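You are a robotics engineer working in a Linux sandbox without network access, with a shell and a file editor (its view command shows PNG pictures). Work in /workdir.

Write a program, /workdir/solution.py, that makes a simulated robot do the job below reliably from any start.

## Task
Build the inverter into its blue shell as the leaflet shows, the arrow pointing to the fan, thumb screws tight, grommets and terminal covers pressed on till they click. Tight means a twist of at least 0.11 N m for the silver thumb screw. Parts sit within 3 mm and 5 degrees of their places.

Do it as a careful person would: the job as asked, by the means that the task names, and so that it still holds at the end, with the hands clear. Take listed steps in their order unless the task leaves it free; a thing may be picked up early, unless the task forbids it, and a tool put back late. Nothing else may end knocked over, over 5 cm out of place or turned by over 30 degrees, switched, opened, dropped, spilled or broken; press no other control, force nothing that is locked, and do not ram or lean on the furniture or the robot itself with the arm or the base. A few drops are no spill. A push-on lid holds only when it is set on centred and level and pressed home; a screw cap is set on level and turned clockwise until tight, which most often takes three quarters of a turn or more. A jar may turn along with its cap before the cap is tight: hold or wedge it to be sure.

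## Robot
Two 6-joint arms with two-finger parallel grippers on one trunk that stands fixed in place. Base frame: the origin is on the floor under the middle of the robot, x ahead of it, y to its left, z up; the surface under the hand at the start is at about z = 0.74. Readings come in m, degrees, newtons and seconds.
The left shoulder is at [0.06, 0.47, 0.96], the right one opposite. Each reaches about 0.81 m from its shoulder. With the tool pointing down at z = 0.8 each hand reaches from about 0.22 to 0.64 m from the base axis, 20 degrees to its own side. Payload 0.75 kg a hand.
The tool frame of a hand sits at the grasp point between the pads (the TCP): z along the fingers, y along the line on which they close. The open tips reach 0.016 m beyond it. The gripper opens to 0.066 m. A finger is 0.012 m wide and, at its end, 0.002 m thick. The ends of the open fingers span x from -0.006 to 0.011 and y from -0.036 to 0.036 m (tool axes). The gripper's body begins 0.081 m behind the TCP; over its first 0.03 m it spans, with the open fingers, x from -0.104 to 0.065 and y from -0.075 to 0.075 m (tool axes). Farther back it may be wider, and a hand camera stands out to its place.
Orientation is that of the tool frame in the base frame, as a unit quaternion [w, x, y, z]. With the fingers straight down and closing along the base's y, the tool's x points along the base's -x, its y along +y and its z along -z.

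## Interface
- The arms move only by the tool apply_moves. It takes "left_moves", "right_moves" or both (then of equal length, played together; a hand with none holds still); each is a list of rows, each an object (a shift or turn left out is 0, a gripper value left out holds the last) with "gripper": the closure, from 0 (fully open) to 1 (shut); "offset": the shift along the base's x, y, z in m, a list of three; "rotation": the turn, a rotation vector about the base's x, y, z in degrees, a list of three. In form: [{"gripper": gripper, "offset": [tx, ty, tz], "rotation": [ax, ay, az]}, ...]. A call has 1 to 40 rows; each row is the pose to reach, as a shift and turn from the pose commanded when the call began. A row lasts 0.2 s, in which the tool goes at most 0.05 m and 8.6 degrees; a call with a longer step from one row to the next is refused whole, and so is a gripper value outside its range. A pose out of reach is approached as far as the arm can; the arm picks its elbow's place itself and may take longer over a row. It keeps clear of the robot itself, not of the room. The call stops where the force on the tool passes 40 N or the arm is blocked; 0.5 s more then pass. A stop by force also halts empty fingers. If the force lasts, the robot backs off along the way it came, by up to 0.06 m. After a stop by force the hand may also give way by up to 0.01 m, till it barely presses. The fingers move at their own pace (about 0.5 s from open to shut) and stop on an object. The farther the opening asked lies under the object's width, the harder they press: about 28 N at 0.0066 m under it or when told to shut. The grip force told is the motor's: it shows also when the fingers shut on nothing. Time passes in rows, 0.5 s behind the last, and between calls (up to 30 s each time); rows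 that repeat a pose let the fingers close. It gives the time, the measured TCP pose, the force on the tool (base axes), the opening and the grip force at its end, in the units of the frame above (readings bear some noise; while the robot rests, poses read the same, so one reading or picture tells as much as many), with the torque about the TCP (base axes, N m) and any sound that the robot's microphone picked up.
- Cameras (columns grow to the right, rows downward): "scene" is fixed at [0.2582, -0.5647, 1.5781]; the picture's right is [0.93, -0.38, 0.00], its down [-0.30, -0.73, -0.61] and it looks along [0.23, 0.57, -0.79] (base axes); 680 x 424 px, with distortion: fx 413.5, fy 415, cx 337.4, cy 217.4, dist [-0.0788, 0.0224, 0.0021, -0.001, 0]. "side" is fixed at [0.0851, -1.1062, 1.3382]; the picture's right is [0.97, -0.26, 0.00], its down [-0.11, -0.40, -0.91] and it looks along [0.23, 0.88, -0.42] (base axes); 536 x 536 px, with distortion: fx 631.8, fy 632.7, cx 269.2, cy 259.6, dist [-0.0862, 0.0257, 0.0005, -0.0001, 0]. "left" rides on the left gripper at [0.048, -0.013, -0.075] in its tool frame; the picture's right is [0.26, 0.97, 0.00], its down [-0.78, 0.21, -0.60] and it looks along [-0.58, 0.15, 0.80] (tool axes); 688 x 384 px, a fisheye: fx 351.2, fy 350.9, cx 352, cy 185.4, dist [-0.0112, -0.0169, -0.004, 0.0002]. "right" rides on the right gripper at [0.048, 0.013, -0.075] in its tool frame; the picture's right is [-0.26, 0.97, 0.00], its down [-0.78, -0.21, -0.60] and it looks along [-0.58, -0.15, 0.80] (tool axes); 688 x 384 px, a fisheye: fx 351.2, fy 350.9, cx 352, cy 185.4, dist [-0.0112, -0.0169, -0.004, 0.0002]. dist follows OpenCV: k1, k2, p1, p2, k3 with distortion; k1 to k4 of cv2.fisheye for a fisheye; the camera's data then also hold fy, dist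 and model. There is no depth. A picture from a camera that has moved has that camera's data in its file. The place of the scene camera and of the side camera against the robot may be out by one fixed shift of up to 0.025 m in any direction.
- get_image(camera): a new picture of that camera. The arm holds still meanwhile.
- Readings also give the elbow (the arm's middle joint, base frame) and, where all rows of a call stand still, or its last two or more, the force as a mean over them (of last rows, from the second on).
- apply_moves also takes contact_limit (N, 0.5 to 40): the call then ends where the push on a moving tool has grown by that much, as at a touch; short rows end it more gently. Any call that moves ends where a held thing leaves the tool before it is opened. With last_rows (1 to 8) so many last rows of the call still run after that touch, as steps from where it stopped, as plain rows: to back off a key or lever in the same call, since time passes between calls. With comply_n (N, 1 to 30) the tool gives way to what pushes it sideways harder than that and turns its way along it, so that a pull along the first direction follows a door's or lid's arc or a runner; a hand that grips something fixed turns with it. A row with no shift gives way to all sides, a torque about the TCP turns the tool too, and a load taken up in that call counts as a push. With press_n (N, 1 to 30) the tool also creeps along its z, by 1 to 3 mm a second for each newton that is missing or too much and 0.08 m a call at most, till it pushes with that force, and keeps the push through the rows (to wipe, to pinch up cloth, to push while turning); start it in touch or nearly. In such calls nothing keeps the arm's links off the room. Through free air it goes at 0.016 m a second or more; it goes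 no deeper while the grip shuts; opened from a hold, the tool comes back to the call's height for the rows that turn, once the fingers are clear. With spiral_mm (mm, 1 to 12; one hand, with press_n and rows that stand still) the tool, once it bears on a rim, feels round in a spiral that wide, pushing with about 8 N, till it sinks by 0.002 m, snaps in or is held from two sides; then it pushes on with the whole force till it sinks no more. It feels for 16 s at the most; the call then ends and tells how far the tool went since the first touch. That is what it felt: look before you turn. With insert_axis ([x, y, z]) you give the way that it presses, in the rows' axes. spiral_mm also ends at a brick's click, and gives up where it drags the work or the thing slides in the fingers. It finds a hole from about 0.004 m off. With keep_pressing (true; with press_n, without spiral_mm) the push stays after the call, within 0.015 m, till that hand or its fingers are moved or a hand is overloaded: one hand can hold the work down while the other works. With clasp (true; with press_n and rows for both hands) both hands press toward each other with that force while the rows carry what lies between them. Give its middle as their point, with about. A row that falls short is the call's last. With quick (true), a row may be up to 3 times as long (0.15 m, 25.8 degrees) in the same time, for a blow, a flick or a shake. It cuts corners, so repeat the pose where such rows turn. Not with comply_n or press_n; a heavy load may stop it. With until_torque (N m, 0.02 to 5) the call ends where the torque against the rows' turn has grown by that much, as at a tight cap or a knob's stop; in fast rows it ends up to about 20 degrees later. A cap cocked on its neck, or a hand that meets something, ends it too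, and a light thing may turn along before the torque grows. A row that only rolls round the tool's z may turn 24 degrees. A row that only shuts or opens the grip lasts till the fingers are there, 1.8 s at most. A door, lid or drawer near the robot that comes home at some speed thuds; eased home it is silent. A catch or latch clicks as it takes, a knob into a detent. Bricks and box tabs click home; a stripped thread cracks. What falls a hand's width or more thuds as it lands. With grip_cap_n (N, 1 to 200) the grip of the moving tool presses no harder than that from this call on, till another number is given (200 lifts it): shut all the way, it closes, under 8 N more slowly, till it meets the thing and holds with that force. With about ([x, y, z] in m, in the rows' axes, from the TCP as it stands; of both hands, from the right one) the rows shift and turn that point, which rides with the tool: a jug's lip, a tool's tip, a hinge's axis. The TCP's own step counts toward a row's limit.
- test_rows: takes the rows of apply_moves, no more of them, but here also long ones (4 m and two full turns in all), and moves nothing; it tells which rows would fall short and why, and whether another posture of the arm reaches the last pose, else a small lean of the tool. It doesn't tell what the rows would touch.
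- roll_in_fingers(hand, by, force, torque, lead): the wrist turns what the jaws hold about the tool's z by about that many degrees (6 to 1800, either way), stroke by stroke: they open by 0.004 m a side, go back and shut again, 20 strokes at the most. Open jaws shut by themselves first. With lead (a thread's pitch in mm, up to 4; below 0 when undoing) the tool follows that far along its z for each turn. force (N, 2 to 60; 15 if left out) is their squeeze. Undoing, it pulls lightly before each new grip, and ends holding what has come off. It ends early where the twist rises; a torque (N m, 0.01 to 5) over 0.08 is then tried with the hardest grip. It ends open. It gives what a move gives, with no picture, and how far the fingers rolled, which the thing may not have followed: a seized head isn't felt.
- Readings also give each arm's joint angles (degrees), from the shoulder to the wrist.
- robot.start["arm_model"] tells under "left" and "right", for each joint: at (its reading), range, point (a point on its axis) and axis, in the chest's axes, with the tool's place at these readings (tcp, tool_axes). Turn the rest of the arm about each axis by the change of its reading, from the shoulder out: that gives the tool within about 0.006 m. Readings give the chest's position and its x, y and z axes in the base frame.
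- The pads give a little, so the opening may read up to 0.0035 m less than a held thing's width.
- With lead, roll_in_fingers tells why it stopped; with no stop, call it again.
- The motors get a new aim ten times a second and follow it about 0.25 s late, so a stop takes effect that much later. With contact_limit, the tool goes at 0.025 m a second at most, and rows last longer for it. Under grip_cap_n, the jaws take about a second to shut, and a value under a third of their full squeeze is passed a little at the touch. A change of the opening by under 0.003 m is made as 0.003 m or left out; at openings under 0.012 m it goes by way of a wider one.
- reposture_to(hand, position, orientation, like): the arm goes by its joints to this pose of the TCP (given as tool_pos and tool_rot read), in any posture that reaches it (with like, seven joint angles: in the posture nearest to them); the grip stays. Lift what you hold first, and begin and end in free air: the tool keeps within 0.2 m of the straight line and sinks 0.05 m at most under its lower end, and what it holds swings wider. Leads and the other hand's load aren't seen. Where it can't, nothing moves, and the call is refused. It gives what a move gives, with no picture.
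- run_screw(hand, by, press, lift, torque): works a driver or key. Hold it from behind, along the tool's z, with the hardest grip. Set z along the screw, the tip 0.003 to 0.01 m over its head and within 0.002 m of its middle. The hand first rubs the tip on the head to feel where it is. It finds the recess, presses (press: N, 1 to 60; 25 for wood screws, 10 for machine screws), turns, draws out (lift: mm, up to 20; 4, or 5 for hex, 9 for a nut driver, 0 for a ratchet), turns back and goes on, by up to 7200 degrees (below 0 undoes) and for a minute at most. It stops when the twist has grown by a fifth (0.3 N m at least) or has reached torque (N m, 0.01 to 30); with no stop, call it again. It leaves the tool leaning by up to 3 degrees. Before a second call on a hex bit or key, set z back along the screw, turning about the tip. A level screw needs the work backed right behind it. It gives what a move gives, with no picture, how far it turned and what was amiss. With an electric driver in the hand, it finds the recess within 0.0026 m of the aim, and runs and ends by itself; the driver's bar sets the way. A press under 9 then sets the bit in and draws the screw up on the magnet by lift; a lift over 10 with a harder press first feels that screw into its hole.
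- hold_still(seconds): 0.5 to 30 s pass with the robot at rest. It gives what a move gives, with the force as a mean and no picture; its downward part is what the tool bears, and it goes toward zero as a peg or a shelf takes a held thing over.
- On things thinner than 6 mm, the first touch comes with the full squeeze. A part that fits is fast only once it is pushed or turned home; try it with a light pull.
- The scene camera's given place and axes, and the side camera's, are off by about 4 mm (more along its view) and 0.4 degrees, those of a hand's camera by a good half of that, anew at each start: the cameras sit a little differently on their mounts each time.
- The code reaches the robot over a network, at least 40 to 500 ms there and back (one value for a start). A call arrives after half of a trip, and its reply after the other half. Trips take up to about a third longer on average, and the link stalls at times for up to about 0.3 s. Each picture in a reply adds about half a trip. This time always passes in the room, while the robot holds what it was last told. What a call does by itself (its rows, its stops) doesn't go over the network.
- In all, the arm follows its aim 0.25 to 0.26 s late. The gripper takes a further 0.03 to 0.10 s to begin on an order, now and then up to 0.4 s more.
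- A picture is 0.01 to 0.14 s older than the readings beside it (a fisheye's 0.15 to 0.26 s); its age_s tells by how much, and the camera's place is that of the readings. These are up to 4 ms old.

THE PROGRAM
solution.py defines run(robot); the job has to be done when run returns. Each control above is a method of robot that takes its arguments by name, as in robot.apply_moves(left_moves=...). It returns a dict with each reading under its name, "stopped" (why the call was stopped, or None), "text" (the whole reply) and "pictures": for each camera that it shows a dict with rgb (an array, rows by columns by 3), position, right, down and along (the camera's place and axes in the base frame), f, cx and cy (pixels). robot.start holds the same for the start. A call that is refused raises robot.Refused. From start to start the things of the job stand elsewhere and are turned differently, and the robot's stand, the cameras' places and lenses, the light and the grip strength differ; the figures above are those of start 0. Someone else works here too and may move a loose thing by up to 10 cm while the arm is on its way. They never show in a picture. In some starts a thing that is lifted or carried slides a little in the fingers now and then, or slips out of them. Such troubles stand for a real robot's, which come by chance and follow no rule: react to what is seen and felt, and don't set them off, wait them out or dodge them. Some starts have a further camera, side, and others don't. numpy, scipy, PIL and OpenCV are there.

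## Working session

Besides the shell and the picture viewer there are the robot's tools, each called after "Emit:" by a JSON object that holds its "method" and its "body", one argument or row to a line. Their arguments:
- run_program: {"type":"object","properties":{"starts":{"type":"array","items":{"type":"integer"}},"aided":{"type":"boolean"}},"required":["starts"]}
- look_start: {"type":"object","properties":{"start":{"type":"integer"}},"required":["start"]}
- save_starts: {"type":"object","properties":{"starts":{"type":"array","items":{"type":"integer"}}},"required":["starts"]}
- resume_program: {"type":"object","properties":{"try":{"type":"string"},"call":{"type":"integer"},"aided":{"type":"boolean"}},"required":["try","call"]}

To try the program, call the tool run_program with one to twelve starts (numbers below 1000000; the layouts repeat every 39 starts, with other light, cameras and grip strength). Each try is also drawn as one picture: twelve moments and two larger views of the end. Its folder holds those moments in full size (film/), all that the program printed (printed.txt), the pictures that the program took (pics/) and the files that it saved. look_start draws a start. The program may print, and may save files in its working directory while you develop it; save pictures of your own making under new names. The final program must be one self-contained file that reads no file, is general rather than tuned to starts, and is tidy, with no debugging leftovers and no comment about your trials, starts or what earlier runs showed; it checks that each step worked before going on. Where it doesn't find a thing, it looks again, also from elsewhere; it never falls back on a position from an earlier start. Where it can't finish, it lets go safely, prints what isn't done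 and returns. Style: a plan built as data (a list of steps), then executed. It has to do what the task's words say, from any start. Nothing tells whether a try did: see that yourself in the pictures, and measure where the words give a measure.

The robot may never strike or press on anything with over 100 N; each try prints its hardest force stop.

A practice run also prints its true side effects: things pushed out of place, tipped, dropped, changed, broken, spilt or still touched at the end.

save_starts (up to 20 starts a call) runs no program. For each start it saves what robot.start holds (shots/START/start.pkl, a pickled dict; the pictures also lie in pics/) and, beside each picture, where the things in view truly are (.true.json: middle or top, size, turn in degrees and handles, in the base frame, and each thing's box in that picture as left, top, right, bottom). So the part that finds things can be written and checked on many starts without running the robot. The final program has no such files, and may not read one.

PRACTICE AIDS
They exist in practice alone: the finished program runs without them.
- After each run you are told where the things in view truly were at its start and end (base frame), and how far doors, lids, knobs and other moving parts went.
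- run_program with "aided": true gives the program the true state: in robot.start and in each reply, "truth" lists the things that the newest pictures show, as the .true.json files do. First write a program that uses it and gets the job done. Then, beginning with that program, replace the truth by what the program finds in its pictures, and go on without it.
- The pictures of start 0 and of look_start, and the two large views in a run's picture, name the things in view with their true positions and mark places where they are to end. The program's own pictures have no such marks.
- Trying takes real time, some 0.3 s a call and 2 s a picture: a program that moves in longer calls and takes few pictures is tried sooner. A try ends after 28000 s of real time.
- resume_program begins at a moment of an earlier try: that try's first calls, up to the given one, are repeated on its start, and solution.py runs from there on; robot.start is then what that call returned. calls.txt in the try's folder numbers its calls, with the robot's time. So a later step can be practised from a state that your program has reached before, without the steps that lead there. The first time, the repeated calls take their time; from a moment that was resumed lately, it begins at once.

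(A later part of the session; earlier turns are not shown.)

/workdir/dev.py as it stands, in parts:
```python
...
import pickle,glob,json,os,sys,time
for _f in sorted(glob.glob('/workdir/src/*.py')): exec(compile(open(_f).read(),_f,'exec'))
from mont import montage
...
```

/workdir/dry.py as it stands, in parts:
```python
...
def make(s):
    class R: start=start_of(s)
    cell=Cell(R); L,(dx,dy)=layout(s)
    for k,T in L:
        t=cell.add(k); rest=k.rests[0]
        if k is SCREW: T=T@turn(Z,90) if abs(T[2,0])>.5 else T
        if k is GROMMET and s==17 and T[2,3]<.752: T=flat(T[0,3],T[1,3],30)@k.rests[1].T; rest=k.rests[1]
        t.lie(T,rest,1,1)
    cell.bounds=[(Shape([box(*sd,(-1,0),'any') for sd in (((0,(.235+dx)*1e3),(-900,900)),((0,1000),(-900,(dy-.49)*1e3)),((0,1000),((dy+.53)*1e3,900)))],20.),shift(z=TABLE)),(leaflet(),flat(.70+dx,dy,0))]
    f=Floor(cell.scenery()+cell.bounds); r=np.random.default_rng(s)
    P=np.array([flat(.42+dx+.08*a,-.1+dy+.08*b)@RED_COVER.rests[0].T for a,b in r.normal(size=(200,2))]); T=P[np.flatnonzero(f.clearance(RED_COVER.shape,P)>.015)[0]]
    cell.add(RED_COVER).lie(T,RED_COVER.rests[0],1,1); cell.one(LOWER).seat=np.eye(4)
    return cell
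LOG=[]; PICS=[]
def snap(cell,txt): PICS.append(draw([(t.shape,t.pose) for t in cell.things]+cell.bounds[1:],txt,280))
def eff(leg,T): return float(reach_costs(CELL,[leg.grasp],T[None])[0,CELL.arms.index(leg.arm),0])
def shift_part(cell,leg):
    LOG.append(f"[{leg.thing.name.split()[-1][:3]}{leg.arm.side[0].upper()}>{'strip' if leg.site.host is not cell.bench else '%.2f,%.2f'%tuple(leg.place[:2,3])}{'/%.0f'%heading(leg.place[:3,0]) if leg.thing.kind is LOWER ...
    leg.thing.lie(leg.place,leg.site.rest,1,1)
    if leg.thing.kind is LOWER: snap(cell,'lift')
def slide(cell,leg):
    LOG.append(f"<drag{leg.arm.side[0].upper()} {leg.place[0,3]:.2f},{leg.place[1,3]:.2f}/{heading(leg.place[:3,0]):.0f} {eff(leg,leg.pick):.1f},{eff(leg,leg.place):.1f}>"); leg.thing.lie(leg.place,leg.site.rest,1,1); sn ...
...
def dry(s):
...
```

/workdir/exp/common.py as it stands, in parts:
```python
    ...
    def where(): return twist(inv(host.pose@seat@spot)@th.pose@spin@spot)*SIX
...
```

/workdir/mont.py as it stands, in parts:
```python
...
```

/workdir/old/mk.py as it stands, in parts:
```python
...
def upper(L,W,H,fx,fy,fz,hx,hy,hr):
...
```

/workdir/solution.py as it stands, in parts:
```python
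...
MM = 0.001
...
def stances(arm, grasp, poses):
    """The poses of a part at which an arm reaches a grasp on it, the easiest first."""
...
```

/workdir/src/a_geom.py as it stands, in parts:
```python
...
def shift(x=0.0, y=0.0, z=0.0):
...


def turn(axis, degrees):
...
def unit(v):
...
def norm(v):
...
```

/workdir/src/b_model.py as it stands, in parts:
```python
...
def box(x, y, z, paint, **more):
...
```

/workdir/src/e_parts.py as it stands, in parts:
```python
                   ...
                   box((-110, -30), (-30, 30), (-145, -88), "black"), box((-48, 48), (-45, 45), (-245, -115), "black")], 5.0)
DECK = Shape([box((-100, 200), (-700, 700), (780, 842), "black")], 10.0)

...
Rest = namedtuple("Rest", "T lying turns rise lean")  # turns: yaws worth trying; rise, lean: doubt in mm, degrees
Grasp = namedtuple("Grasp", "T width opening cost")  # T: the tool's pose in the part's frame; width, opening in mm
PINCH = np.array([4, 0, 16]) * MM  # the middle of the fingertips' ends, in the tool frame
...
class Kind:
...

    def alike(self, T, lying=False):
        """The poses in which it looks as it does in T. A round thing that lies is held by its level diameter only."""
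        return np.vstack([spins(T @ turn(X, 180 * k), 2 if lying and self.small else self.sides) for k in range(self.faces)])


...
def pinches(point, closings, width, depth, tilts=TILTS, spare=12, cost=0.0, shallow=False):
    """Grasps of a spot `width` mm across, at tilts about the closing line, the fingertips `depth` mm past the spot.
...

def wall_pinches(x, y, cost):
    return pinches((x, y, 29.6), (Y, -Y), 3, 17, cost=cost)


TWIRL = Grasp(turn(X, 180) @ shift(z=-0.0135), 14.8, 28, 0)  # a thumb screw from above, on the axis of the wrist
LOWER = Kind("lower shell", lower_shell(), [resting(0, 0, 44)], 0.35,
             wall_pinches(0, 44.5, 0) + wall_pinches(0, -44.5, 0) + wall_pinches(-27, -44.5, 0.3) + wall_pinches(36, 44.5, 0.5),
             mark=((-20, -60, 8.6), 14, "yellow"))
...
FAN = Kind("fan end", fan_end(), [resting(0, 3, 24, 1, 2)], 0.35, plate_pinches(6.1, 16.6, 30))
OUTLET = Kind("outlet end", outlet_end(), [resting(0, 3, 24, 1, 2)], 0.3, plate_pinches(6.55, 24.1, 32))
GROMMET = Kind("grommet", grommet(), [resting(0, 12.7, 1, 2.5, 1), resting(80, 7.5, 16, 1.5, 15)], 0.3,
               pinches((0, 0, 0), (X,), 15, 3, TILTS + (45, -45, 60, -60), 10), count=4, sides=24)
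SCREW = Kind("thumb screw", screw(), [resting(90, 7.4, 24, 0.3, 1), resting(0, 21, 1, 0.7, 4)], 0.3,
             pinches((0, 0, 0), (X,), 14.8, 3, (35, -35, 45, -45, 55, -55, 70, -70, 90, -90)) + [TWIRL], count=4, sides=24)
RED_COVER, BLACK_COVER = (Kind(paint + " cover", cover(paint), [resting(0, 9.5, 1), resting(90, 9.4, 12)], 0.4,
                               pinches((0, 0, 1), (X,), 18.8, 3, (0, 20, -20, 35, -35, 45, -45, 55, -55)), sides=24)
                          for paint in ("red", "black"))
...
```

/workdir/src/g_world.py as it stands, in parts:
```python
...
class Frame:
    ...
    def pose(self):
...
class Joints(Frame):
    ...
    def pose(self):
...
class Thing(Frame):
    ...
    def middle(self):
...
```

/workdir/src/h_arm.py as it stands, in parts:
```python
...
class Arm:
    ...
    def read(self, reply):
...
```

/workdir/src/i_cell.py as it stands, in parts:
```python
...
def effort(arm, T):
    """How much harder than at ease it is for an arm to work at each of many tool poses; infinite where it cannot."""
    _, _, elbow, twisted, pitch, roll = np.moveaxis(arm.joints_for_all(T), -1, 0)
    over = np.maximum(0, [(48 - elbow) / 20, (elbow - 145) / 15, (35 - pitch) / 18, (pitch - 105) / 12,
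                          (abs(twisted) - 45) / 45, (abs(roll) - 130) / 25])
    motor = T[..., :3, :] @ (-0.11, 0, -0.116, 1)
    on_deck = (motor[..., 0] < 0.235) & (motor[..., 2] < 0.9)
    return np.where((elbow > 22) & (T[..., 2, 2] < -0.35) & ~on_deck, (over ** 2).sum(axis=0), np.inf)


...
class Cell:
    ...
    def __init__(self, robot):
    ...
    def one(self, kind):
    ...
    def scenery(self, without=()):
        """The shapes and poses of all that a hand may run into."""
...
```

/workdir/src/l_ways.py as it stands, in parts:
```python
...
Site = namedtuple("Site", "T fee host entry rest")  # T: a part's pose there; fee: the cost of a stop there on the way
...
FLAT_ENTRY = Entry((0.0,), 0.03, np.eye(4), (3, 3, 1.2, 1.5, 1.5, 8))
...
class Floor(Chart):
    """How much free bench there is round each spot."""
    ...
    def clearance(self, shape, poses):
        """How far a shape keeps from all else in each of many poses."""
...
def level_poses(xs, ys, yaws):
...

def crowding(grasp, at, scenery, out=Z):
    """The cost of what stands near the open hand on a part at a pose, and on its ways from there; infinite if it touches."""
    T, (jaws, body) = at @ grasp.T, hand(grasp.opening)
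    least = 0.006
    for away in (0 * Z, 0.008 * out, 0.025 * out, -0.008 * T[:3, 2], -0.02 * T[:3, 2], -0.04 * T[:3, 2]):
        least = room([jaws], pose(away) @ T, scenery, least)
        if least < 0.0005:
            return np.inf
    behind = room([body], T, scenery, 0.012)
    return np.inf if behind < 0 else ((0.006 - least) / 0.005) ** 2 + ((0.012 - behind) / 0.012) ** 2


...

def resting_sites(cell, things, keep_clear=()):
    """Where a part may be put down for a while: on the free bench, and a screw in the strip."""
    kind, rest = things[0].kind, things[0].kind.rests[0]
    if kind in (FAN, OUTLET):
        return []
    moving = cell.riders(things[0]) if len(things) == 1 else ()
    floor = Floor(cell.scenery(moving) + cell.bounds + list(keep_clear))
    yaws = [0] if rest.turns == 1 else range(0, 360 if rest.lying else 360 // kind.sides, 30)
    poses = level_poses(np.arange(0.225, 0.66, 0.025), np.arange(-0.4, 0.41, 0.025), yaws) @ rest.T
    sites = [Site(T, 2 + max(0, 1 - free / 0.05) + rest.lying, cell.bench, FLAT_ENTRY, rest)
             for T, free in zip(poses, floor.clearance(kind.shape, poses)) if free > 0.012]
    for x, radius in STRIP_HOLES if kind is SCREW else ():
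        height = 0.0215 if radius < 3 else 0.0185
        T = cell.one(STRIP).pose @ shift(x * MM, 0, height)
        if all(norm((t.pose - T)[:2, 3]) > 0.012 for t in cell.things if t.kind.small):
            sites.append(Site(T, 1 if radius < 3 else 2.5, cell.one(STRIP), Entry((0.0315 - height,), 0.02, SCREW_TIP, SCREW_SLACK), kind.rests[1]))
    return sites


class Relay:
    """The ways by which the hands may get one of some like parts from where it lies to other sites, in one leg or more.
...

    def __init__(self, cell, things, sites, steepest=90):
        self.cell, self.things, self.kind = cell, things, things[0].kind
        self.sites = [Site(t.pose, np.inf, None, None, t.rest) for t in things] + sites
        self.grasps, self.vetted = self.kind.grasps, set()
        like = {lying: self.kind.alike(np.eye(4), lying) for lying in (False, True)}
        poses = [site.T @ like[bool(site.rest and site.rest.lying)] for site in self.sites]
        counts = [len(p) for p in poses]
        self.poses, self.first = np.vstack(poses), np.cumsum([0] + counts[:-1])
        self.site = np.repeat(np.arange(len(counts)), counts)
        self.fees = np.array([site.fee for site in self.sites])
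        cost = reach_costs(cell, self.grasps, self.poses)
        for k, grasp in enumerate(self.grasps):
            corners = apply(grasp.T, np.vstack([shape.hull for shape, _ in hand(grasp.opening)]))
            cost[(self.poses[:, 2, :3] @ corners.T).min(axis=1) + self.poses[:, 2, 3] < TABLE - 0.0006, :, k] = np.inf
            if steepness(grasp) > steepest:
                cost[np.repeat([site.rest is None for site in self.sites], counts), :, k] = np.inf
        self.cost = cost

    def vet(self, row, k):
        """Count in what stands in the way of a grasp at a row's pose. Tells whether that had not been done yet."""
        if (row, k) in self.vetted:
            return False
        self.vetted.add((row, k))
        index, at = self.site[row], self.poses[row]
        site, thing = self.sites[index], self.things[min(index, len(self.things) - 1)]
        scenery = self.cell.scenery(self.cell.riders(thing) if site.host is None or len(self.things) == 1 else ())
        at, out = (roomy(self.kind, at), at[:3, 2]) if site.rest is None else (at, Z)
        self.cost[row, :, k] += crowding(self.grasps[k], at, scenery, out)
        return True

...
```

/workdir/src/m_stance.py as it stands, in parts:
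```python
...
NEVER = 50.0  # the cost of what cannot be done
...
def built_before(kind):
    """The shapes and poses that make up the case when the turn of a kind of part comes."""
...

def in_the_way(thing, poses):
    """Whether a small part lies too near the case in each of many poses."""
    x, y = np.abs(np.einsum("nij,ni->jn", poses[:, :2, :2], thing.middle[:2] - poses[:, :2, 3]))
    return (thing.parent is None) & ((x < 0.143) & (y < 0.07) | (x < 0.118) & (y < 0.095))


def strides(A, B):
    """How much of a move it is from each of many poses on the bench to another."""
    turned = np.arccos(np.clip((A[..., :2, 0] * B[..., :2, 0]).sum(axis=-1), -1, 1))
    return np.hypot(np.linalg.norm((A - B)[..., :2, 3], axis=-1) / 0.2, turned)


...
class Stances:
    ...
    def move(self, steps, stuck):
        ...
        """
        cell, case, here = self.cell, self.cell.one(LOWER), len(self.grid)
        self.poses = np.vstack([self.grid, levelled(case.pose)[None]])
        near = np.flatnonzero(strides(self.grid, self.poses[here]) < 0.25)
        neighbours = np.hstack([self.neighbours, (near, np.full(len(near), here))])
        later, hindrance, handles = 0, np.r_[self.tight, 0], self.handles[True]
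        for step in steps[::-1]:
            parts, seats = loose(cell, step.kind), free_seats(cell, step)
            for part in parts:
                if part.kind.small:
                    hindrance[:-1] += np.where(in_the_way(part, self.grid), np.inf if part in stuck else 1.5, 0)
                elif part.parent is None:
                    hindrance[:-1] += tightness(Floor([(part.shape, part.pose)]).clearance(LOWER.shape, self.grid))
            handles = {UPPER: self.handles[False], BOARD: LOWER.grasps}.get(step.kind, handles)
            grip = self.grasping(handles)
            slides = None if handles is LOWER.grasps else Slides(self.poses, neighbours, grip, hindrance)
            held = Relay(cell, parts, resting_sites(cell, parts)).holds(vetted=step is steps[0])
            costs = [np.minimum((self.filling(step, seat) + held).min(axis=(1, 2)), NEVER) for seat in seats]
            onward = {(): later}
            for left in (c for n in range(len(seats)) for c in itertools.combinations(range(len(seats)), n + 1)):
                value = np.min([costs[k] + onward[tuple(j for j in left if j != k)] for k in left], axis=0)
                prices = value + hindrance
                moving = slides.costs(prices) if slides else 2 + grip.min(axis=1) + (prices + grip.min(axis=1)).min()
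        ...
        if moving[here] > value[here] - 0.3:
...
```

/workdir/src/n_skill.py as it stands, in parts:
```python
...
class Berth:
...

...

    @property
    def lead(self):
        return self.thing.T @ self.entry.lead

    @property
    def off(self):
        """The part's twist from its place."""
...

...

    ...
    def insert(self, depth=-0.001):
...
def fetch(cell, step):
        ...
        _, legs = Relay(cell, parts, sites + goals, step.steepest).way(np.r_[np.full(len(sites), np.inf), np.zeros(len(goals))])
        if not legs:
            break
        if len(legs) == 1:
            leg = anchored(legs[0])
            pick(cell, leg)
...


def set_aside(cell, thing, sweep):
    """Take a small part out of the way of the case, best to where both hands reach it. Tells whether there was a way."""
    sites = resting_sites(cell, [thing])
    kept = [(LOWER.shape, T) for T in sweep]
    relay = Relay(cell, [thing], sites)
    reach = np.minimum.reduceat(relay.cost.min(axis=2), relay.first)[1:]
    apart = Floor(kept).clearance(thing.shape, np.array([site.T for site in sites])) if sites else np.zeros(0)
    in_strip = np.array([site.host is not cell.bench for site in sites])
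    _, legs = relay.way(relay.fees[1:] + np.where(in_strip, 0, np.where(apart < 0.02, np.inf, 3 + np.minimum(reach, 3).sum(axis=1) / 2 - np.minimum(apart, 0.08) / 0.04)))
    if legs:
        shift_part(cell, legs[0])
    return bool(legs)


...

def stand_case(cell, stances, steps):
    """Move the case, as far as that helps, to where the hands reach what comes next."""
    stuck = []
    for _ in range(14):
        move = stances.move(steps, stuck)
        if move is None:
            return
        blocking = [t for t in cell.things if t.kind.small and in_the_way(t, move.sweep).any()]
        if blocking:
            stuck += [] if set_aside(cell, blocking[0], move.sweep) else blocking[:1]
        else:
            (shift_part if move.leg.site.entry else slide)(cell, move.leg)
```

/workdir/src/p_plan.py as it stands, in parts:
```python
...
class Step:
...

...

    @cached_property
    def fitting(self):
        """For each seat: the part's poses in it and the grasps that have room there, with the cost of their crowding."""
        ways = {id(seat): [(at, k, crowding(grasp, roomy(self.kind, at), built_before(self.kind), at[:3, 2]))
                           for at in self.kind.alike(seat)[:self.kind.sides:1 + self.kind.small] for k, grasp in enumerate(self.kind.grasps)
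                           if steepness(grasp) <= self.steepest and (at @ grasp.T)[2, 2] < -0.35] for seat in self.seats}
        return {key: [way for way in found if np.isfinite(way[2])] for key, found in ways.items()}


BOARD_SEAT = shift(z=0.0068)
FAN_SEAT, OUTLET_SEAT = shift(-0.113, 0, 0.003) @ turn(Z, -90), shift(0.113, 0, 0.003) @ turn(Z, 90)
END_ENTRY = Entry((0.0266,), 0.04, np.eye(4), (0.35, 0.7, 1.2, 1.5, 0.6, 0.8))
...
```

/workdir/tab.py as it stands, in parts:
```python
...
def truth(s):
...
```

```bash
cd /workdir && python - <<'E'
def sub(f,a,b):
    s=open(f).read(); assert a in s,(f,a); open(f,'w').write(s.replace(a,b))
sub('src/e_parts.py','box((-100, 200), (-700, 700), (780, 842), "black")','box((-100, 189), (-700, 700), (768, 830), "black")')
sub('src/e_parts.py','''def wall_pinches(''','''def end_pinches(low, high):
    """Grasps of a round thing that lies on its side, from end to end."""
    grasps = pinches((0, -(low + high) / 2, 0), (Y, -Y), high - low, 4.5, (0, 20, -20, 35, -35, 50, -50), 10, 1.5, True)
    return [g._replace(T=turn(X, -90) @ g.T) for g in grasps]


def wall_pinches(''')
sub('src/e_parts.py','TILTS + (45, -45, 60, -60), 10)','TILTS + (45, -45, 60, -60, 80, -80, 110, -110), 10)')
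sub('src/e_parts.py','(35, -35, 45, -45, 55, -55, 70, -70, 90, -90)) + [TWIRL], count=4','''(35, -35, 45, -45, 55, -55, 70, -70, 90, -90, 110, -110, 125, -125, 140, -140), 10)
             + end_pinches(-17.5, 4.5) + [TWIRL], count=4''')
sub('src/e_parts.py','(0, 20, -20, 35, -35, 45, -45, 55, -55)), sides=24)','(0, 20, -20, 35, -35, 45, -45, 55, -55, 80, -80)), sides=24)')
sub('src/i_cell.py','(motor[..., 0] < 0.235) & (motor[..., 2] < 0.9)','(motor[..., 0] < 0.22) & (motor[..., 2] < 0.885)')
sub('src/l_ways.py','''def crowding(grasp, at, scenery, out=Z):''','''def crowding(grasp, at, scenery, out=0.025 * Z):''')
sub('src/l_ways.py','(0 * Z, 0.008 * out, 0.025 * out,','(0 * Z, out / 3, out,')
sub('src/l_ways.py','crowding(self.grasps[k], at, scenery, out)','crowding(self.grasps[k], at, scenery, self.kind.rise * out)')
sub('src/p_plan.py','built_before(self.kind), at[:3, 2]))','built_before(self.kind), self.kind.rise * at[:3, 2]))')
sub('src/e_parts.py','''    def alike(self''','''    @property
    def rise(self):
        """How far it is lifted straight up before it may go another way."""
        return 0.014 if self.small else 0.028

    def alike(self''')
sub('src/l_ways.py','''    kind, rest = things[0].kind, things[0].kind.rests[0]
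    if kind in (FAN, OUTLET):
        return []
''','''    kind, sites = things[0].kind, []
''')
sub('src/l_ways.py','''def resting_sites(cell, things, keep_clear=()):''','''def resting_sites(cell, things):''')
sub('src/l_ways.py','''cell.bounds + list(keep_clear))
    yaws = [0] if rest.turns == 1 else range(0, 360 if rest.lying else 360 // kind.sides, 30)
    poses = level_poses(np.arange(0.225, 0.66, 0.025), np.arange(-0.4, 0.41, 0.025), yaws) @ rest.T
    sites = [Site(T, 2 + max(0, 1 - free / 0.05) + rest.lying, cell.bench, FLAT_ENTRY, rest)
             for T, free in zip(poses, floor.clearance(kind.shape, poses)) if free > 0.012]
''','''cell.bounds)
    for rest in [] if kind in (FAN, OUTLET) else dict.fromkeys([0] + [kind.rests.index(t.rest) for t in things if kind.small and t.rest.lying]):
        rest = kind.rests[rest]
        yaws = [0] if rest.turns == 1 else range(0, 360 if rest.lying else 360 // kind.sides, 30)
        apart = 0.035 if rest.lying else 0.025
        poses = level_poses(np.arange(0.225, 0.66, apart), np.arange(-0.4, 0.41, apart), yaws) @ rest.T
        sites += [Site(T, 2 + max(0, 1 - free / 0.05) + rest.lying, cell.bench, FLAT_ENTRY, rest)
                  for T, free in zip(poses, floor.clearance(kind.shape, poses)) if free > 0.012]
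''')
sub('src/l_ways.py','''    for rest in [] if kind in (FAN, OUTLET) else dict.fromkeys([0] + [kind.rests.index(t.rest) for t in things if kind.small and t.rest.lying]):
        rest = kind.rests[rest]
''','''    tipped = kind.small and kind is not SCREW and any(t.rest.lying for t in things)
    for rest in [] if kind in (FAN, OUTLET) else kind.rests[:1 + tipped]:
''')
s=open('src/m_stance.py').read()
old=s[s.index('def in_the_way'):s.index('def strides')]
s=s.replace(old,'''def under(points, poses, margin):
    """Whether the case in each of many poses comes within a margin of each of some points."""
    x, y = np.moveaxis(np.abs((points[:, :2] - poses[:, None, :2, 3]) @ poses[:, :2, :2]) - margin, -1, 0)
    return (x < 0.118) & (y < 0.046) | (x < 0.095) & (y < 0.072 - margin / 3)


def in_the_way(cell, points, poses):
    """Whether the case in each of many poses would keep the hands from each of some points. Far off, they come in at a slant."""
    ways = np.array([(arm.chain.shoulder - points) * (1, 1, 0) for arm in cell.arms])
    way = ways[np.linalg.norm(ways, axis=2).argmin(axis=0), np.arange(len(points))]
    slant = np.clip(np.linalg.norm(way, axis=1, keepdims=True) - 0.55, 0, 0.08) * unit(way)
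    return under(points, poses, 0.033) | under(points + slant, poses, 0.033)


''')
s=s.replace('''            for part in parts:
                if part.kind.small:
                    hindrance[:-1] += np.where(in_the_way(part, self.grid), np.inf if part in stuck else 1.5, 0)
''','''            barred = np.zeros(len(self.poses))
            for part in parts:
                if part in stuck:
                    hindrance[:-1] += np.where(under(part.middle[None], self.grid, 0.015)[:, 0], np.inf, 0)
                    barred += NEVER * in_the_way(cell, part.middle[None], self.poses)[:, 0] * stuck[part]
                elif part.kind.small:
                    hindrance[:-1] += 1.5 * in_the_way(cell, part.middle[None], self.grid)[:, 0]
''')
s=s.replace("for k in left], axis=0)\n","for k in left], axis=0) + barred * (len(left) == 1)\n")
s=s.replace(" * stuck[part]","")
open('src/m_stance.py','w').write(s)
s=open('src/n_skill.py').read()
old=s[s.index('def set_aside'):s.index('def slide')]
s=s.replace(old,'''def set_aside(cell, thing, sweep):
    """Take a small part out of the way of the case, best to where both hands reach it. Tells whether there was a way."""
    sites = resting_sites(cell, [thing])
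    relay, points = Relay(cell, [thing], sites), np.array([site.T[:3, 3] for site in sites])
    reach = np.minimum(np.minimum.reduceat(relay.cost.min(axis=2), relay.first)[1:], 3).sum(axis=1) / 2
    prices = np.where([site.host is cell.bench for site in sites], 3 + reach + under(points, sweep, 0.07).any(axis=0), 0)
    _, legs = relay.way(np.where(in_the_way(cell, points, sweep).any(axis=0), np.inf, relay.fees[1:] + prices))
    if legs:
        shift_part(cell, legs[0])
    return bool(legs)


''')
old=s[s.index('def stand_case'):]
s=s.replace(old,'''def stand_case(cell, stances, steps):
    """Move the case, as far as that helps, to where the hands reach what comes next. Small parts are kept clear of it."""
    stuck = []
    for _ in range(20):
        move = stances.move(steps, stuck)
        sweep = move.sweep if move else cell.one(LOWER).pose[None]
        later = [t for t in cell.things if t.kind.small and t.seat is None and (move or t.kind is not steps[0].kind)]
        blocking = [t for t in later if t not in stuck and in_the_way(cell, t.middle[None], sweep).any()]
        if blocking:
            stuck += [] if set_aside(cell, blocking[0], sweep) else blocking[:1]
        elif move:
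            (shift_part if move.leg.site.entry else slide)(cell, move.leg)
        else:
            return
''')
open('src/n_skill.py','w').write(s)
E
cat > dr.sh <<'E'
#!/bin/bash
# dr.sh starts...
cd /workdir; echo "$@" | tr ' ' '\n' | xargs -P2 -n3 python dry.py > v/a.txt 2>&1
sed -E 's/ [0-9]\.[0-9],[0-9]\.[0-9]([]>])/\1/g; s/\[scr.>strip\] scr/S/g; s/>0\.[0-9]+,-?0\.[0-9]+//g; s/N=[0-9]+ //; s/there is no way to bring//' v/a.txt | cut -c1-330
E
chmod +x dr.sh; ./dr.sh 1 3 4 7 16 17 19 26 25 28 9 12 21 38 30
```

```text
1 57s worst=1.0 groL groL [sheL/120] groR groL linL cirL [padL] theL fanR outR20 uppR15 [scrR] SL [scrR] SL [scrL] SR [scrL] SR redR35 blaR45
7 58s worst=0.9 groR groL [sheR/90] [groL] groL [groR] groR linL15 cirL30 [padL] theL15 fanR10 outR20 uppR [scrR] SR [scrL] SR [scrL] SR [scrR] [scrR>strip] SL redR45 TROUBLE  the black cover 
   0.644,-0.220 ax0 [inf 0.1][inf inf] | 0.353,-0.191 ax-90 [inf  0.][inf  0.] held [inf inf]
3 46s worst=0.7 groL groR [sheL/90] groL [groR] groL linL cirL theL fanR [covR] <dragL 0.44,-0.04/105> outR20 uppR SR [scrR] SR [scrR] SL [scrL] SL redR45 blaR45
16 52s worst=0.8 [covR] groL [groR] groR [groL] groL [groR] groR linL15 [sheR/105] cirL30 [padL] theL15 fanR20 outR20 uppR [scrR] SR [scrR] SR [scrR] SL [scrL] SL redR45 blaR45
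17 12s worst=0.2 groL [scrR] [sheL/90] groR [sheL/165] [groR] groL TROUBLE  the grommet 
   0.434,-0.043 ax-60 [0.3 0. ][inf inf] | 0.663,0.141 ax0 [0.4 inf][inf inf] held [inf inf]
4 33s worst=0.5 groL groL [groL] [groL] groL [sheL/0] [groR] groL linL cirL theL fanR40 [scrR] [scrR>strip] [scrR>strip] [covR] <dragL 0.47,0.04/-105> outR10 uppR30 scrR scrL [scrL] SL TROUBLE  the thumb screw 
   0.611,-0.033 ax-13 [inf inf][inf inf] | 0.480,-0.067 ax0 [inf 0.2][inf 0.2] held [inf inf]
19 42s worst=1.0 groL groL [groL] groL [groL] groL linL cirL15 [padL] theL fanR10 <dragL 0.44,0.10/-135> outR10 [sheR] uppR30 SL [scrR] SL [scrL] SL [scrL] SL redL45 [covR] blaL55:1.0,0.6
28 59s worst=0.9 [scrL] groL groL [groR] [sheL/105] groR [groL] groR linL cirL15 theL15 fanR10 outR20 uppR SL [scrL] SL [scrR] SR [scrL] [scrR] SR redR45 blaR55
26 44s worst=0.3 [scrL] groL groL groL [sheL/0] groR linL cirL theL fanR10 <dragL 0.43,0.08/-90> outR uppR30 SL SR [scrR] SL TROUBLE  the thumb screw 
   0.622,0.034 ax-96 [inf inf][inf inf] | 0.468,-0.021 ax0 [inf inf][inf inf] held [inf inf]
9 40s worst=0.5 [scrR] groR groL [groR] groR [sheR/105] [groR] groR linL cirL30 theL15 fanR20 outR20 uppR SR SR SL TROUBLE  the thumb screw 
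   0.236,-0.099 ax-22 [0.1 0. ][inf inf] | 0.400,0.087 ax0 [ 0. inf][ 0. inf] held [inf inf]
25 31s worst=0.5 groL groL [groL] groL [sheL/90] [groL] groL linL [sheL/0] cirL theL fanR30 [scrR] [covR] <dragL 0.47,0.04/-105> outR10 uppR30 SL SL [scrL] SR TROUBLE  the thumb screw 
   0.336,0.177 ax26 [ 0. inf][inf inf] | 0.480,-0.067 ax0 [inf 0.2][inf 0.2] held [inf inf]
21 55s worst=0.7 [scrL] groL groL [groL] groL [groL] groL linL [sheL/-15] cirL theL fanR20 <dragL 0.42,0.08/-105> outR10 uppR30 SL [scrL] SL [scrL] SL [scrL] SR redL45 [covR] blaL45
12 65s worst=1.1 [scrL] [scrL] groR groR [groL] groL [sheR/105] [groR] groR linL cirL30 [padL] theL15 fanR20 outR20 uppR SR [scrR] SR [scrL] SL [scrL] [scrR] SL redR35:0.4,1.1 TROUBLE  the black cover 
   0.654,-0.255 ax0 [inf 0.1][inf inf] | 0.398,-0.154 ax-75 [inf  0.][inf  0.] held [inf inf]
38 44s worst=1.4 groR groL [sheR/135] groR [covR] [sheR/-75] [groL] groL linL15 cirL theL15 fanR30 outR10 uppR15 SR [scrL] SR [scrR] SL [scrL] SL redL45:0.7,1.4 [covR] blaL45:0.6,1.1
30 35s worst=1.0 groR groR [groR] groR [sheR/165] [groL] groL linL15 [sheR/-45] cirR30:0.4,1.0 theL30 fanR outR uppR SR [scrL] SR [scrL] SR [scrL] SR redR35 blaR45
```

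```bash
cd /workdir && cat > ed.py <<'E'
def sub(f,a,b,n=1):
    f='/workdir/src/'+f+'.py' if '/' not in f and '.' not in f else f
    s=open(f).read(); assert a in s,(f,a); assert n!=1 or s.count(a)==1,(f,a,s.count(a)); open(f,'w').write(s.replace(a,b))
def cut(f,a,b,new):
    f='/workdir/src/'+f+'.py' if '/' not in f and '.' not in f else f
    s=open(f).read(); i=s.index(a); j=s.index(b,i+1) if b else len(s); open(f,'w').write(s[:i]+new+s[j:])
E
python - <<'E'
import sys; sys.path.insert(0,'/workdir')
from ed import *
cut('e_parts','def end_pinches','def wall_pinches','')
sub('e_parts','''
             + end_pinches(-17.5, 4.5) + [TWIRL], count=4''',''' + [TWIRL],
             count=4''')
sub('e_parts','''    def alike(self''','''    @cached_property
    def rough_grasps(self):
        """Grasps across a round thing that lies on its side, in any direction. They are only good for putting it elsewhere."""
        grasps = []
        for angle in range(0, 360, 15):
            closing = turn(Z, angle)[:3, 0]
            centre = 0 if abs(closing[1]) < 0.75 else -self.shape.middle[2] / MM
            grasps += pinches((0, centre, 0), (closing,), 0, 5, (0, 25, -25, 42, -42, 55, -55), self.shape.radius * 1.7 / MM + abs(centre) + 2, 0, True)
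        return [g._replace(T=turn(X, -90) @ g.T) for g in grasps]

    def alike(self''')
sub('e_parts',"# T: the tool's pose in the part's frame; width, opening in mm","# T: the tool's pose on the part; width (0: unknown), opening in mm")
sub('l_ways','''    def __init__(self, cell, things, sites, steepest=90):''','''    def __init__(self, cell, things, sites, steepest=90, rough=False):''')
sub('l_ways','self.grasps, self.vetted = self.kind.grasps, set()','self.grasps, self.vetted = self.kind.rough_grasps if rough else self.kind.grasps, set()')
cut('n_skill','def set_aside','def slide','''def set_aside(cell, thing, sweep, rough=False):
    """Take a small part out of the way of the case, best to where both hands reach it. Tells whether there was a way."""
    sites = [site for site in resting_sites(cell, [thing]) if not rough or site.rest.lying]
    if not sites or rough and not thing.rest.lying:
        return False
    relay, points = Relay(cell, [thing], sites, rough=rough), np.array([site.T[:3, 3] for site in sites])
    reach = np.minimum(np.minimum.reduceat(relay.cost.min(axis=2), relay.first)[1:], 3).sum(axis=1) / 2
    prices = np.where([site.host is cell.bench for site in sites], 3 + reach + under(points, sweep, 0.07).any(axis=0), 0)
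    _, legs = relay.way(np.where(in_the_way(cell, points, sweep).any(axis=0), np.inf, relay.fees[1:] + prices))
    if legs:
        shift_part(cell, legs[0])
    return bool(legs) or not rough and set_aside(cell, thing, sweep, True)


''')
sub('n_skill','''        if not legs:
            break
        if len(legs) == 1:''','''        if not legs:
            if not (step.kind.small and any(set_aside(cell, part, cell.one(LOWER).pose[None], True) for part in parts)):
                break
        elif len(legs) == 1:''')
sub('n_skill','''        shift_part(cell, legs[0])
        parts = [legs[0].thing]
''','''        else:
            shift_part(cell, legs[0])
            parts = [legs[0].thing]
''')
sub('/workdir/dry.py',"    f=Floor(cell.scenery()+cell.bounds)","""    while min(Floor(cell.bounds[1:]).clearance(t.shape,t.pose[None])[0] for t in cell.things)<.02: cell.bounds[1]=(cell.bounds[1][0],shift(x=.01)@cell.bounds[1][1])
    f=Floor(cell.scenery()+cell.bounds)""")
sub('/workdir/dry.py',"{leg.arm.side[0].upper()}>{'strip'","{leg.arm.side[0].upper()}{'' if leg.grasp.width else '*'}>{'strip'")
E
./dr.sh 4 7 17 26 25 9 12 | grep -v "^$"
```

```text
4 36s worst=0.6 groL groL [groL] [groL] groL [sheL/0] [groR] groL linL cirL theL fanR40 [scrR] [scrR>strip] [scrR>strip] [covR] <dragL 0.47,0.04/-105> outR10 uppR30 scrR scrL [scrL] SL [scrR*] [scrR] SR redL45 blaL45
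26 42s worst=1.3 [scrL*] groL groL groL [scrL*] [sheL/0] groR linL cirL theL fanR10 <dragL 0.43,0.08/-90> outR uppR30 SR [scrR] SL [scrR] SL <dragL 0.48,0.14/15> [scrR] SL redR45 blaR35:0.4,1.3
25 31s worst=1.0 groL groL [groL] groL [sheL/90] [groL] groL linL [sheL/0] cirL theL fanR30 [scrR] [covR] <dragL 0.47,0.04/-105> outR10 uppR30 SL SL [scrL] SR [scrL*] [scrR>strip] SR redL35:0.4,1.0 [covR] blaL45
7 49s worst=0.9 groR groL [sheR/90] [groL] groL [groR] groR linL15 cirL30 [padL] theL15 fanR10 outR20 uppR [scrR] SR [scrL] SR [scrL] SR [scrR*] [scrR] [scrR>strip] SL redR45 blaR45
17 12s worst=0.2 groL [scrR] [sheL/90] groR [sheL/165] [groR] groL TROUBLE  the grommet 
   0.434,-0.043 ax-60 [0.3 0. ][inf inf] | 0.663,0.141 ax0 [0.4 inf][inf inf] held [inf inf]
9 48s worst=1.1 [scrR] groR groL [groR] groR [sheR/105] [groR] groR linL cirL30 theL15 fanR20 outR20 uppR SR SR SL [scrR*] SL redR35:0.4,1.1 blaR45
12 56s worst=1.1 [scrL] [scrL] groR groR [groL] groL [sheR/105] [groR] groR linL cirL30 [padL] theL15 fanR20 outR20 uppR SR [scrR] SR [scrL] SL [scrL] [scrR] SL redR35:0.4,1.1 blaR45
```

```bash
cd /workdir && rm -rf /tmp/dry && mkdir /tmp/dry && cp -r src dev.py dry.py lay.py tab.py mont.py exp /tmp/dry/ && cd /tmp/dry && mkdir v && ln -s /workdir/shots shots && sed -i "s#/workdir/src#/tmp/dry/src#" dev.py && (seq 0 38 | xargs -P2 -n4 nice python dry.py > v/a.txt 2>&1 &) ; sleep 1; cd /workdir; cat old/src_ctx5/k_skill.py | sed -n 1,12p; cat runs/027_start17/printed.txt | head -5; python - <<'E'
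from tab import truth
for s in range(39):
    for t in truth(s):
        n=t['name']
        if ('grommet' in n and (t['tilt']>5 or t['foot_top_z'][0]>.742)) or ('cover' in n and t['tilt']>5) or ('screw' in n and (abs(t['tilt']-90)>5 or t['foot_top_z'][0]>.742)) or (any(k in n for k in('fan end','outlet','liner','board','shell')) and t['tilt']>1 and t['tilt']<85): print(s,n,t['centre'],t['tilt'],t['yaw'],t['foot_top_z'])
E
```

```text
# ---------------------------------------------------------------- picking up and putting down

def calibrate(cell):
    for arm in cell.arms:
        if not arm.sight_fingers(cell.robot.start["pictures"][arm.side])[1]:
            arm.sight_fingers(cell.robot.get_image(camera=arm.side)["pictures"][arm.side])


def pick(cell, thing, way, lift=0.03, squeeze=0.0):
    """Take hold of a thing and lift it."""
0 black rubber grommet [0.309, 0.071, 0.754] 0 85.0 [0.746, 0.763]
17 black rubber grommet [0.439, -0.103, 0.747] 90 -92.0 [0.738, 0.756]
17 black rubber grommet [0.434, -0.043, 0.747] 62 62.0 [0.733, 0.76]
```

```bash
cd /workdir && for r in runs/011_start* runs/012_start*; do grep -l "grommet 0" $r/log.txt $r/printed.txt 2>/dev/null; done; for f in runs/011_start27 runs/012_start19 runs/012_start21; do echo "## $f"; cat $f/log.txt $f/printed.txt 2>/dev/null | grep -v "^ o\|settle\|  at " | sed -E 's/ bias=.*//; s/ tip=\[[^]]*\]//; s/ grip=[0-9.]+//' | cut -c1-130 | sed -n 2,22p; done; cat /tmp/dry/v/a.txt | wc -l
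```

```text
runs/011_start9/log.txt
## runs/011_start27
## runs/012_start19
== liner left 0.24 [  9.  29. 107.   5.  43. -81.] [ 42.  43.  76.   5.  60. -53.]
  picked t=54.6 F=[ 1.1 -0.2 -5.4] gap=0.0 q-aim=[ 0.    2.37  0.41 -0.08 -0.02  0.08]
  inhand [-0.13  0.17 -1.55  1.51 -0.57 -0.07]
  hover [-3.42 -0.9  71.64  5.78  0.56 -0.26]
  glided [-2.41 -0.69 15.66  5.65  0.54 -0.26]
  seen [-2.57 -0.32 16.03  5.74  0.46 -0.27]
  seen [-0.21 -0.1  17.51  6.4  -0.4   0.04] sd [1.23 0.22 0.47 0.93 0.7  0.33]
  [-0.07  0.87  7.51  6.45 -0.33 -0.18] t=74.4 F=[-6.1  7.1  2.5] gap=0.0 q-aim=[-0.    0.16  1.01  0.23 -0.13 -0.2 ]
  result [0. 0. 0. 0. 0. 0.]
== board left 0.18 [  6.  10. 143.  10.  42.   4.] [  50.   36.   91.  -11.   43. -123.]
  picked t=97.8 F=[ -0.2   0.6 -10.8] gap=43.4 q-aim=[-0.07  1.75  0.77 -0.12 -0.65  0.09]
  inhand [ 0.    0.4   0.96 -0.18  0.    0.  ]
  hover [ 2.09  3.21 64.82 -0.03 -0.98  0.21]
  glided [ 1.53 -0.15 30.37  0.05 -0.36  0.11]
  seen [ 1.82  0.11 30.53 -0.05 -0.41  0.21]
  seen [ 0.38  0.49 28.47  0.21  0.26 -0.25] sd [0.21 0.18 0.29 0.15 0.16 0.1 ]
  h=0.009 [ 0.42  0.48  7.23  0.05 -0.13 -0.05] t=120.5 F=[ 0.3  0.9 -0.3] gap=43.4 q-aim=[-0.16  0.64  0.04  0.22  0.09 -0.13]
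  h=0.004 [0.56 0.69 3.37 0.04 0.05 0.15] t=123.0 F=[-0.1 -1.2  4.4] gap=43.4 q-aim=[-0.06  0.4   0.2   0.11  0.03 -0.02]
  h=0.001 [-0.33 -0.08  2.94 -0.13  0.13  0.13] t=125.4 F=[-6.3  5.6  6.6] gap=43.4 q-aim=[0.01 0.19 0.95 0.06 0.26 0.48]
  h=-0.002 [-0.52 -0.36  3.08 -0.18  0.14  0.13] t=128.0 F=[-8.9  8.2 10.2] gap=43.4 q-aim=[ 0.11 -0.15  0.86  0.09  0.63  0.39]
  result [-2.84 -2.27  1.83 -0.4   0.53 -0.42]
## runs/012_start21
== liner left 0.23 [ 14.  21. 123.  -0.  35. -73.] [ 43.  36.  89.   0.  53. -32.]
  picked t=60.5 F=[-0.2 -0.2 -5.4] gap=0.0 q-aim=[ 0.01  2.11  0.43 -0.13  0.01 -0.07]
  inhand [ 0.3   0.   -1.69  0.   -0.34 -0.  ]
  hover [-0.01 -1.23 73.89  5.87  0.57  0.53]
  glided [-1.13  0.67 18.35  6.2   0.21  0.27]
  seen [-2.09  2.11 19.67  5.66 -0.5   0.24]
  seen [ 0.7  -0.09 15.16  4.47 -1.65  0.23] sd [1.62 0.46 1.51 1.51 3.01 1.52]
  [ 1.76  1.61  2.92  6.1  -0.36  0.09] t=81.2 F=[-4.7  2.7  3.6] gap=0.0 q-aim=[ 0.24  0.44  0.22 -0.38  0.2   0.23]
  result [0. 0. 0. 0. 0. 0.]
== board left 0.11 [ -6.   9. 140.   3.  29.  -9.] [37. 36. 91.  2. 52. 51.]
  picked t=108.9 F=[  0.5  -0.6 -10. ] gap=43.6 q-aim=[ 0.1   2.1   0.37 -0.21 -0.02  0.11]
  inhand [ 0.51  1.1  -0.51 -0.23 -0.72  0.03]
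  hover [-3.61 -2.72 66.85 -0.67  0.25 -0.36]
  glided [-0.74 -1.16 30.16 -0.1   0.26  0.1 ]
  seen [-0.78 -1.25 30.22 -0.17  0.31  0.14]
  seen [-0.6  -1.38 28.85 -0.19  0.33  0.05] sd [1.12 1.14 1.11 0.43 0.43 0.42]
  h=0.009 [ 2.48 -0.65 16.38 -0.18 -0.28 -0.71] t=129.4 F=[-2.3  0.3 14.1] gap=43.6 q-aim=[ 0.26 -0.18 -0.7   0.32  1.28 -0.77]
  h=0.004 [ 3.58  0.67 16.09  0.31 -0.89  0.19] t=132.8 F=[-6.7  2.9 18.9] gap=43.6 q-aim=[ 0.32 -0.97 -0.24  0.45  0.83 -0.41]
  h=0.001 [ 3.88  1.06 15.89  0.33 -0.93  0.3 ] t=136.4 F=[-6.9  2.6 23.5] gap=43.6 q-aim=[ 0.3  -1.24 -0.38  0.46  1.19 -0.32]
  h=-0.002 [ 4.99  2.09 16.01  0.53 -1.29  0.43] t=140.2 F=[-7.6  5.3 27.6] gap=43.6 q-aim=[ 0.26 -1.61 -0.36  0.55  1.14 -0.04]
   !! 142.3 stops so far: 1, the hardest at 40 N | stopped in row 1 (left hand): the force on the tool passed its limit at 40 N (t
6
```

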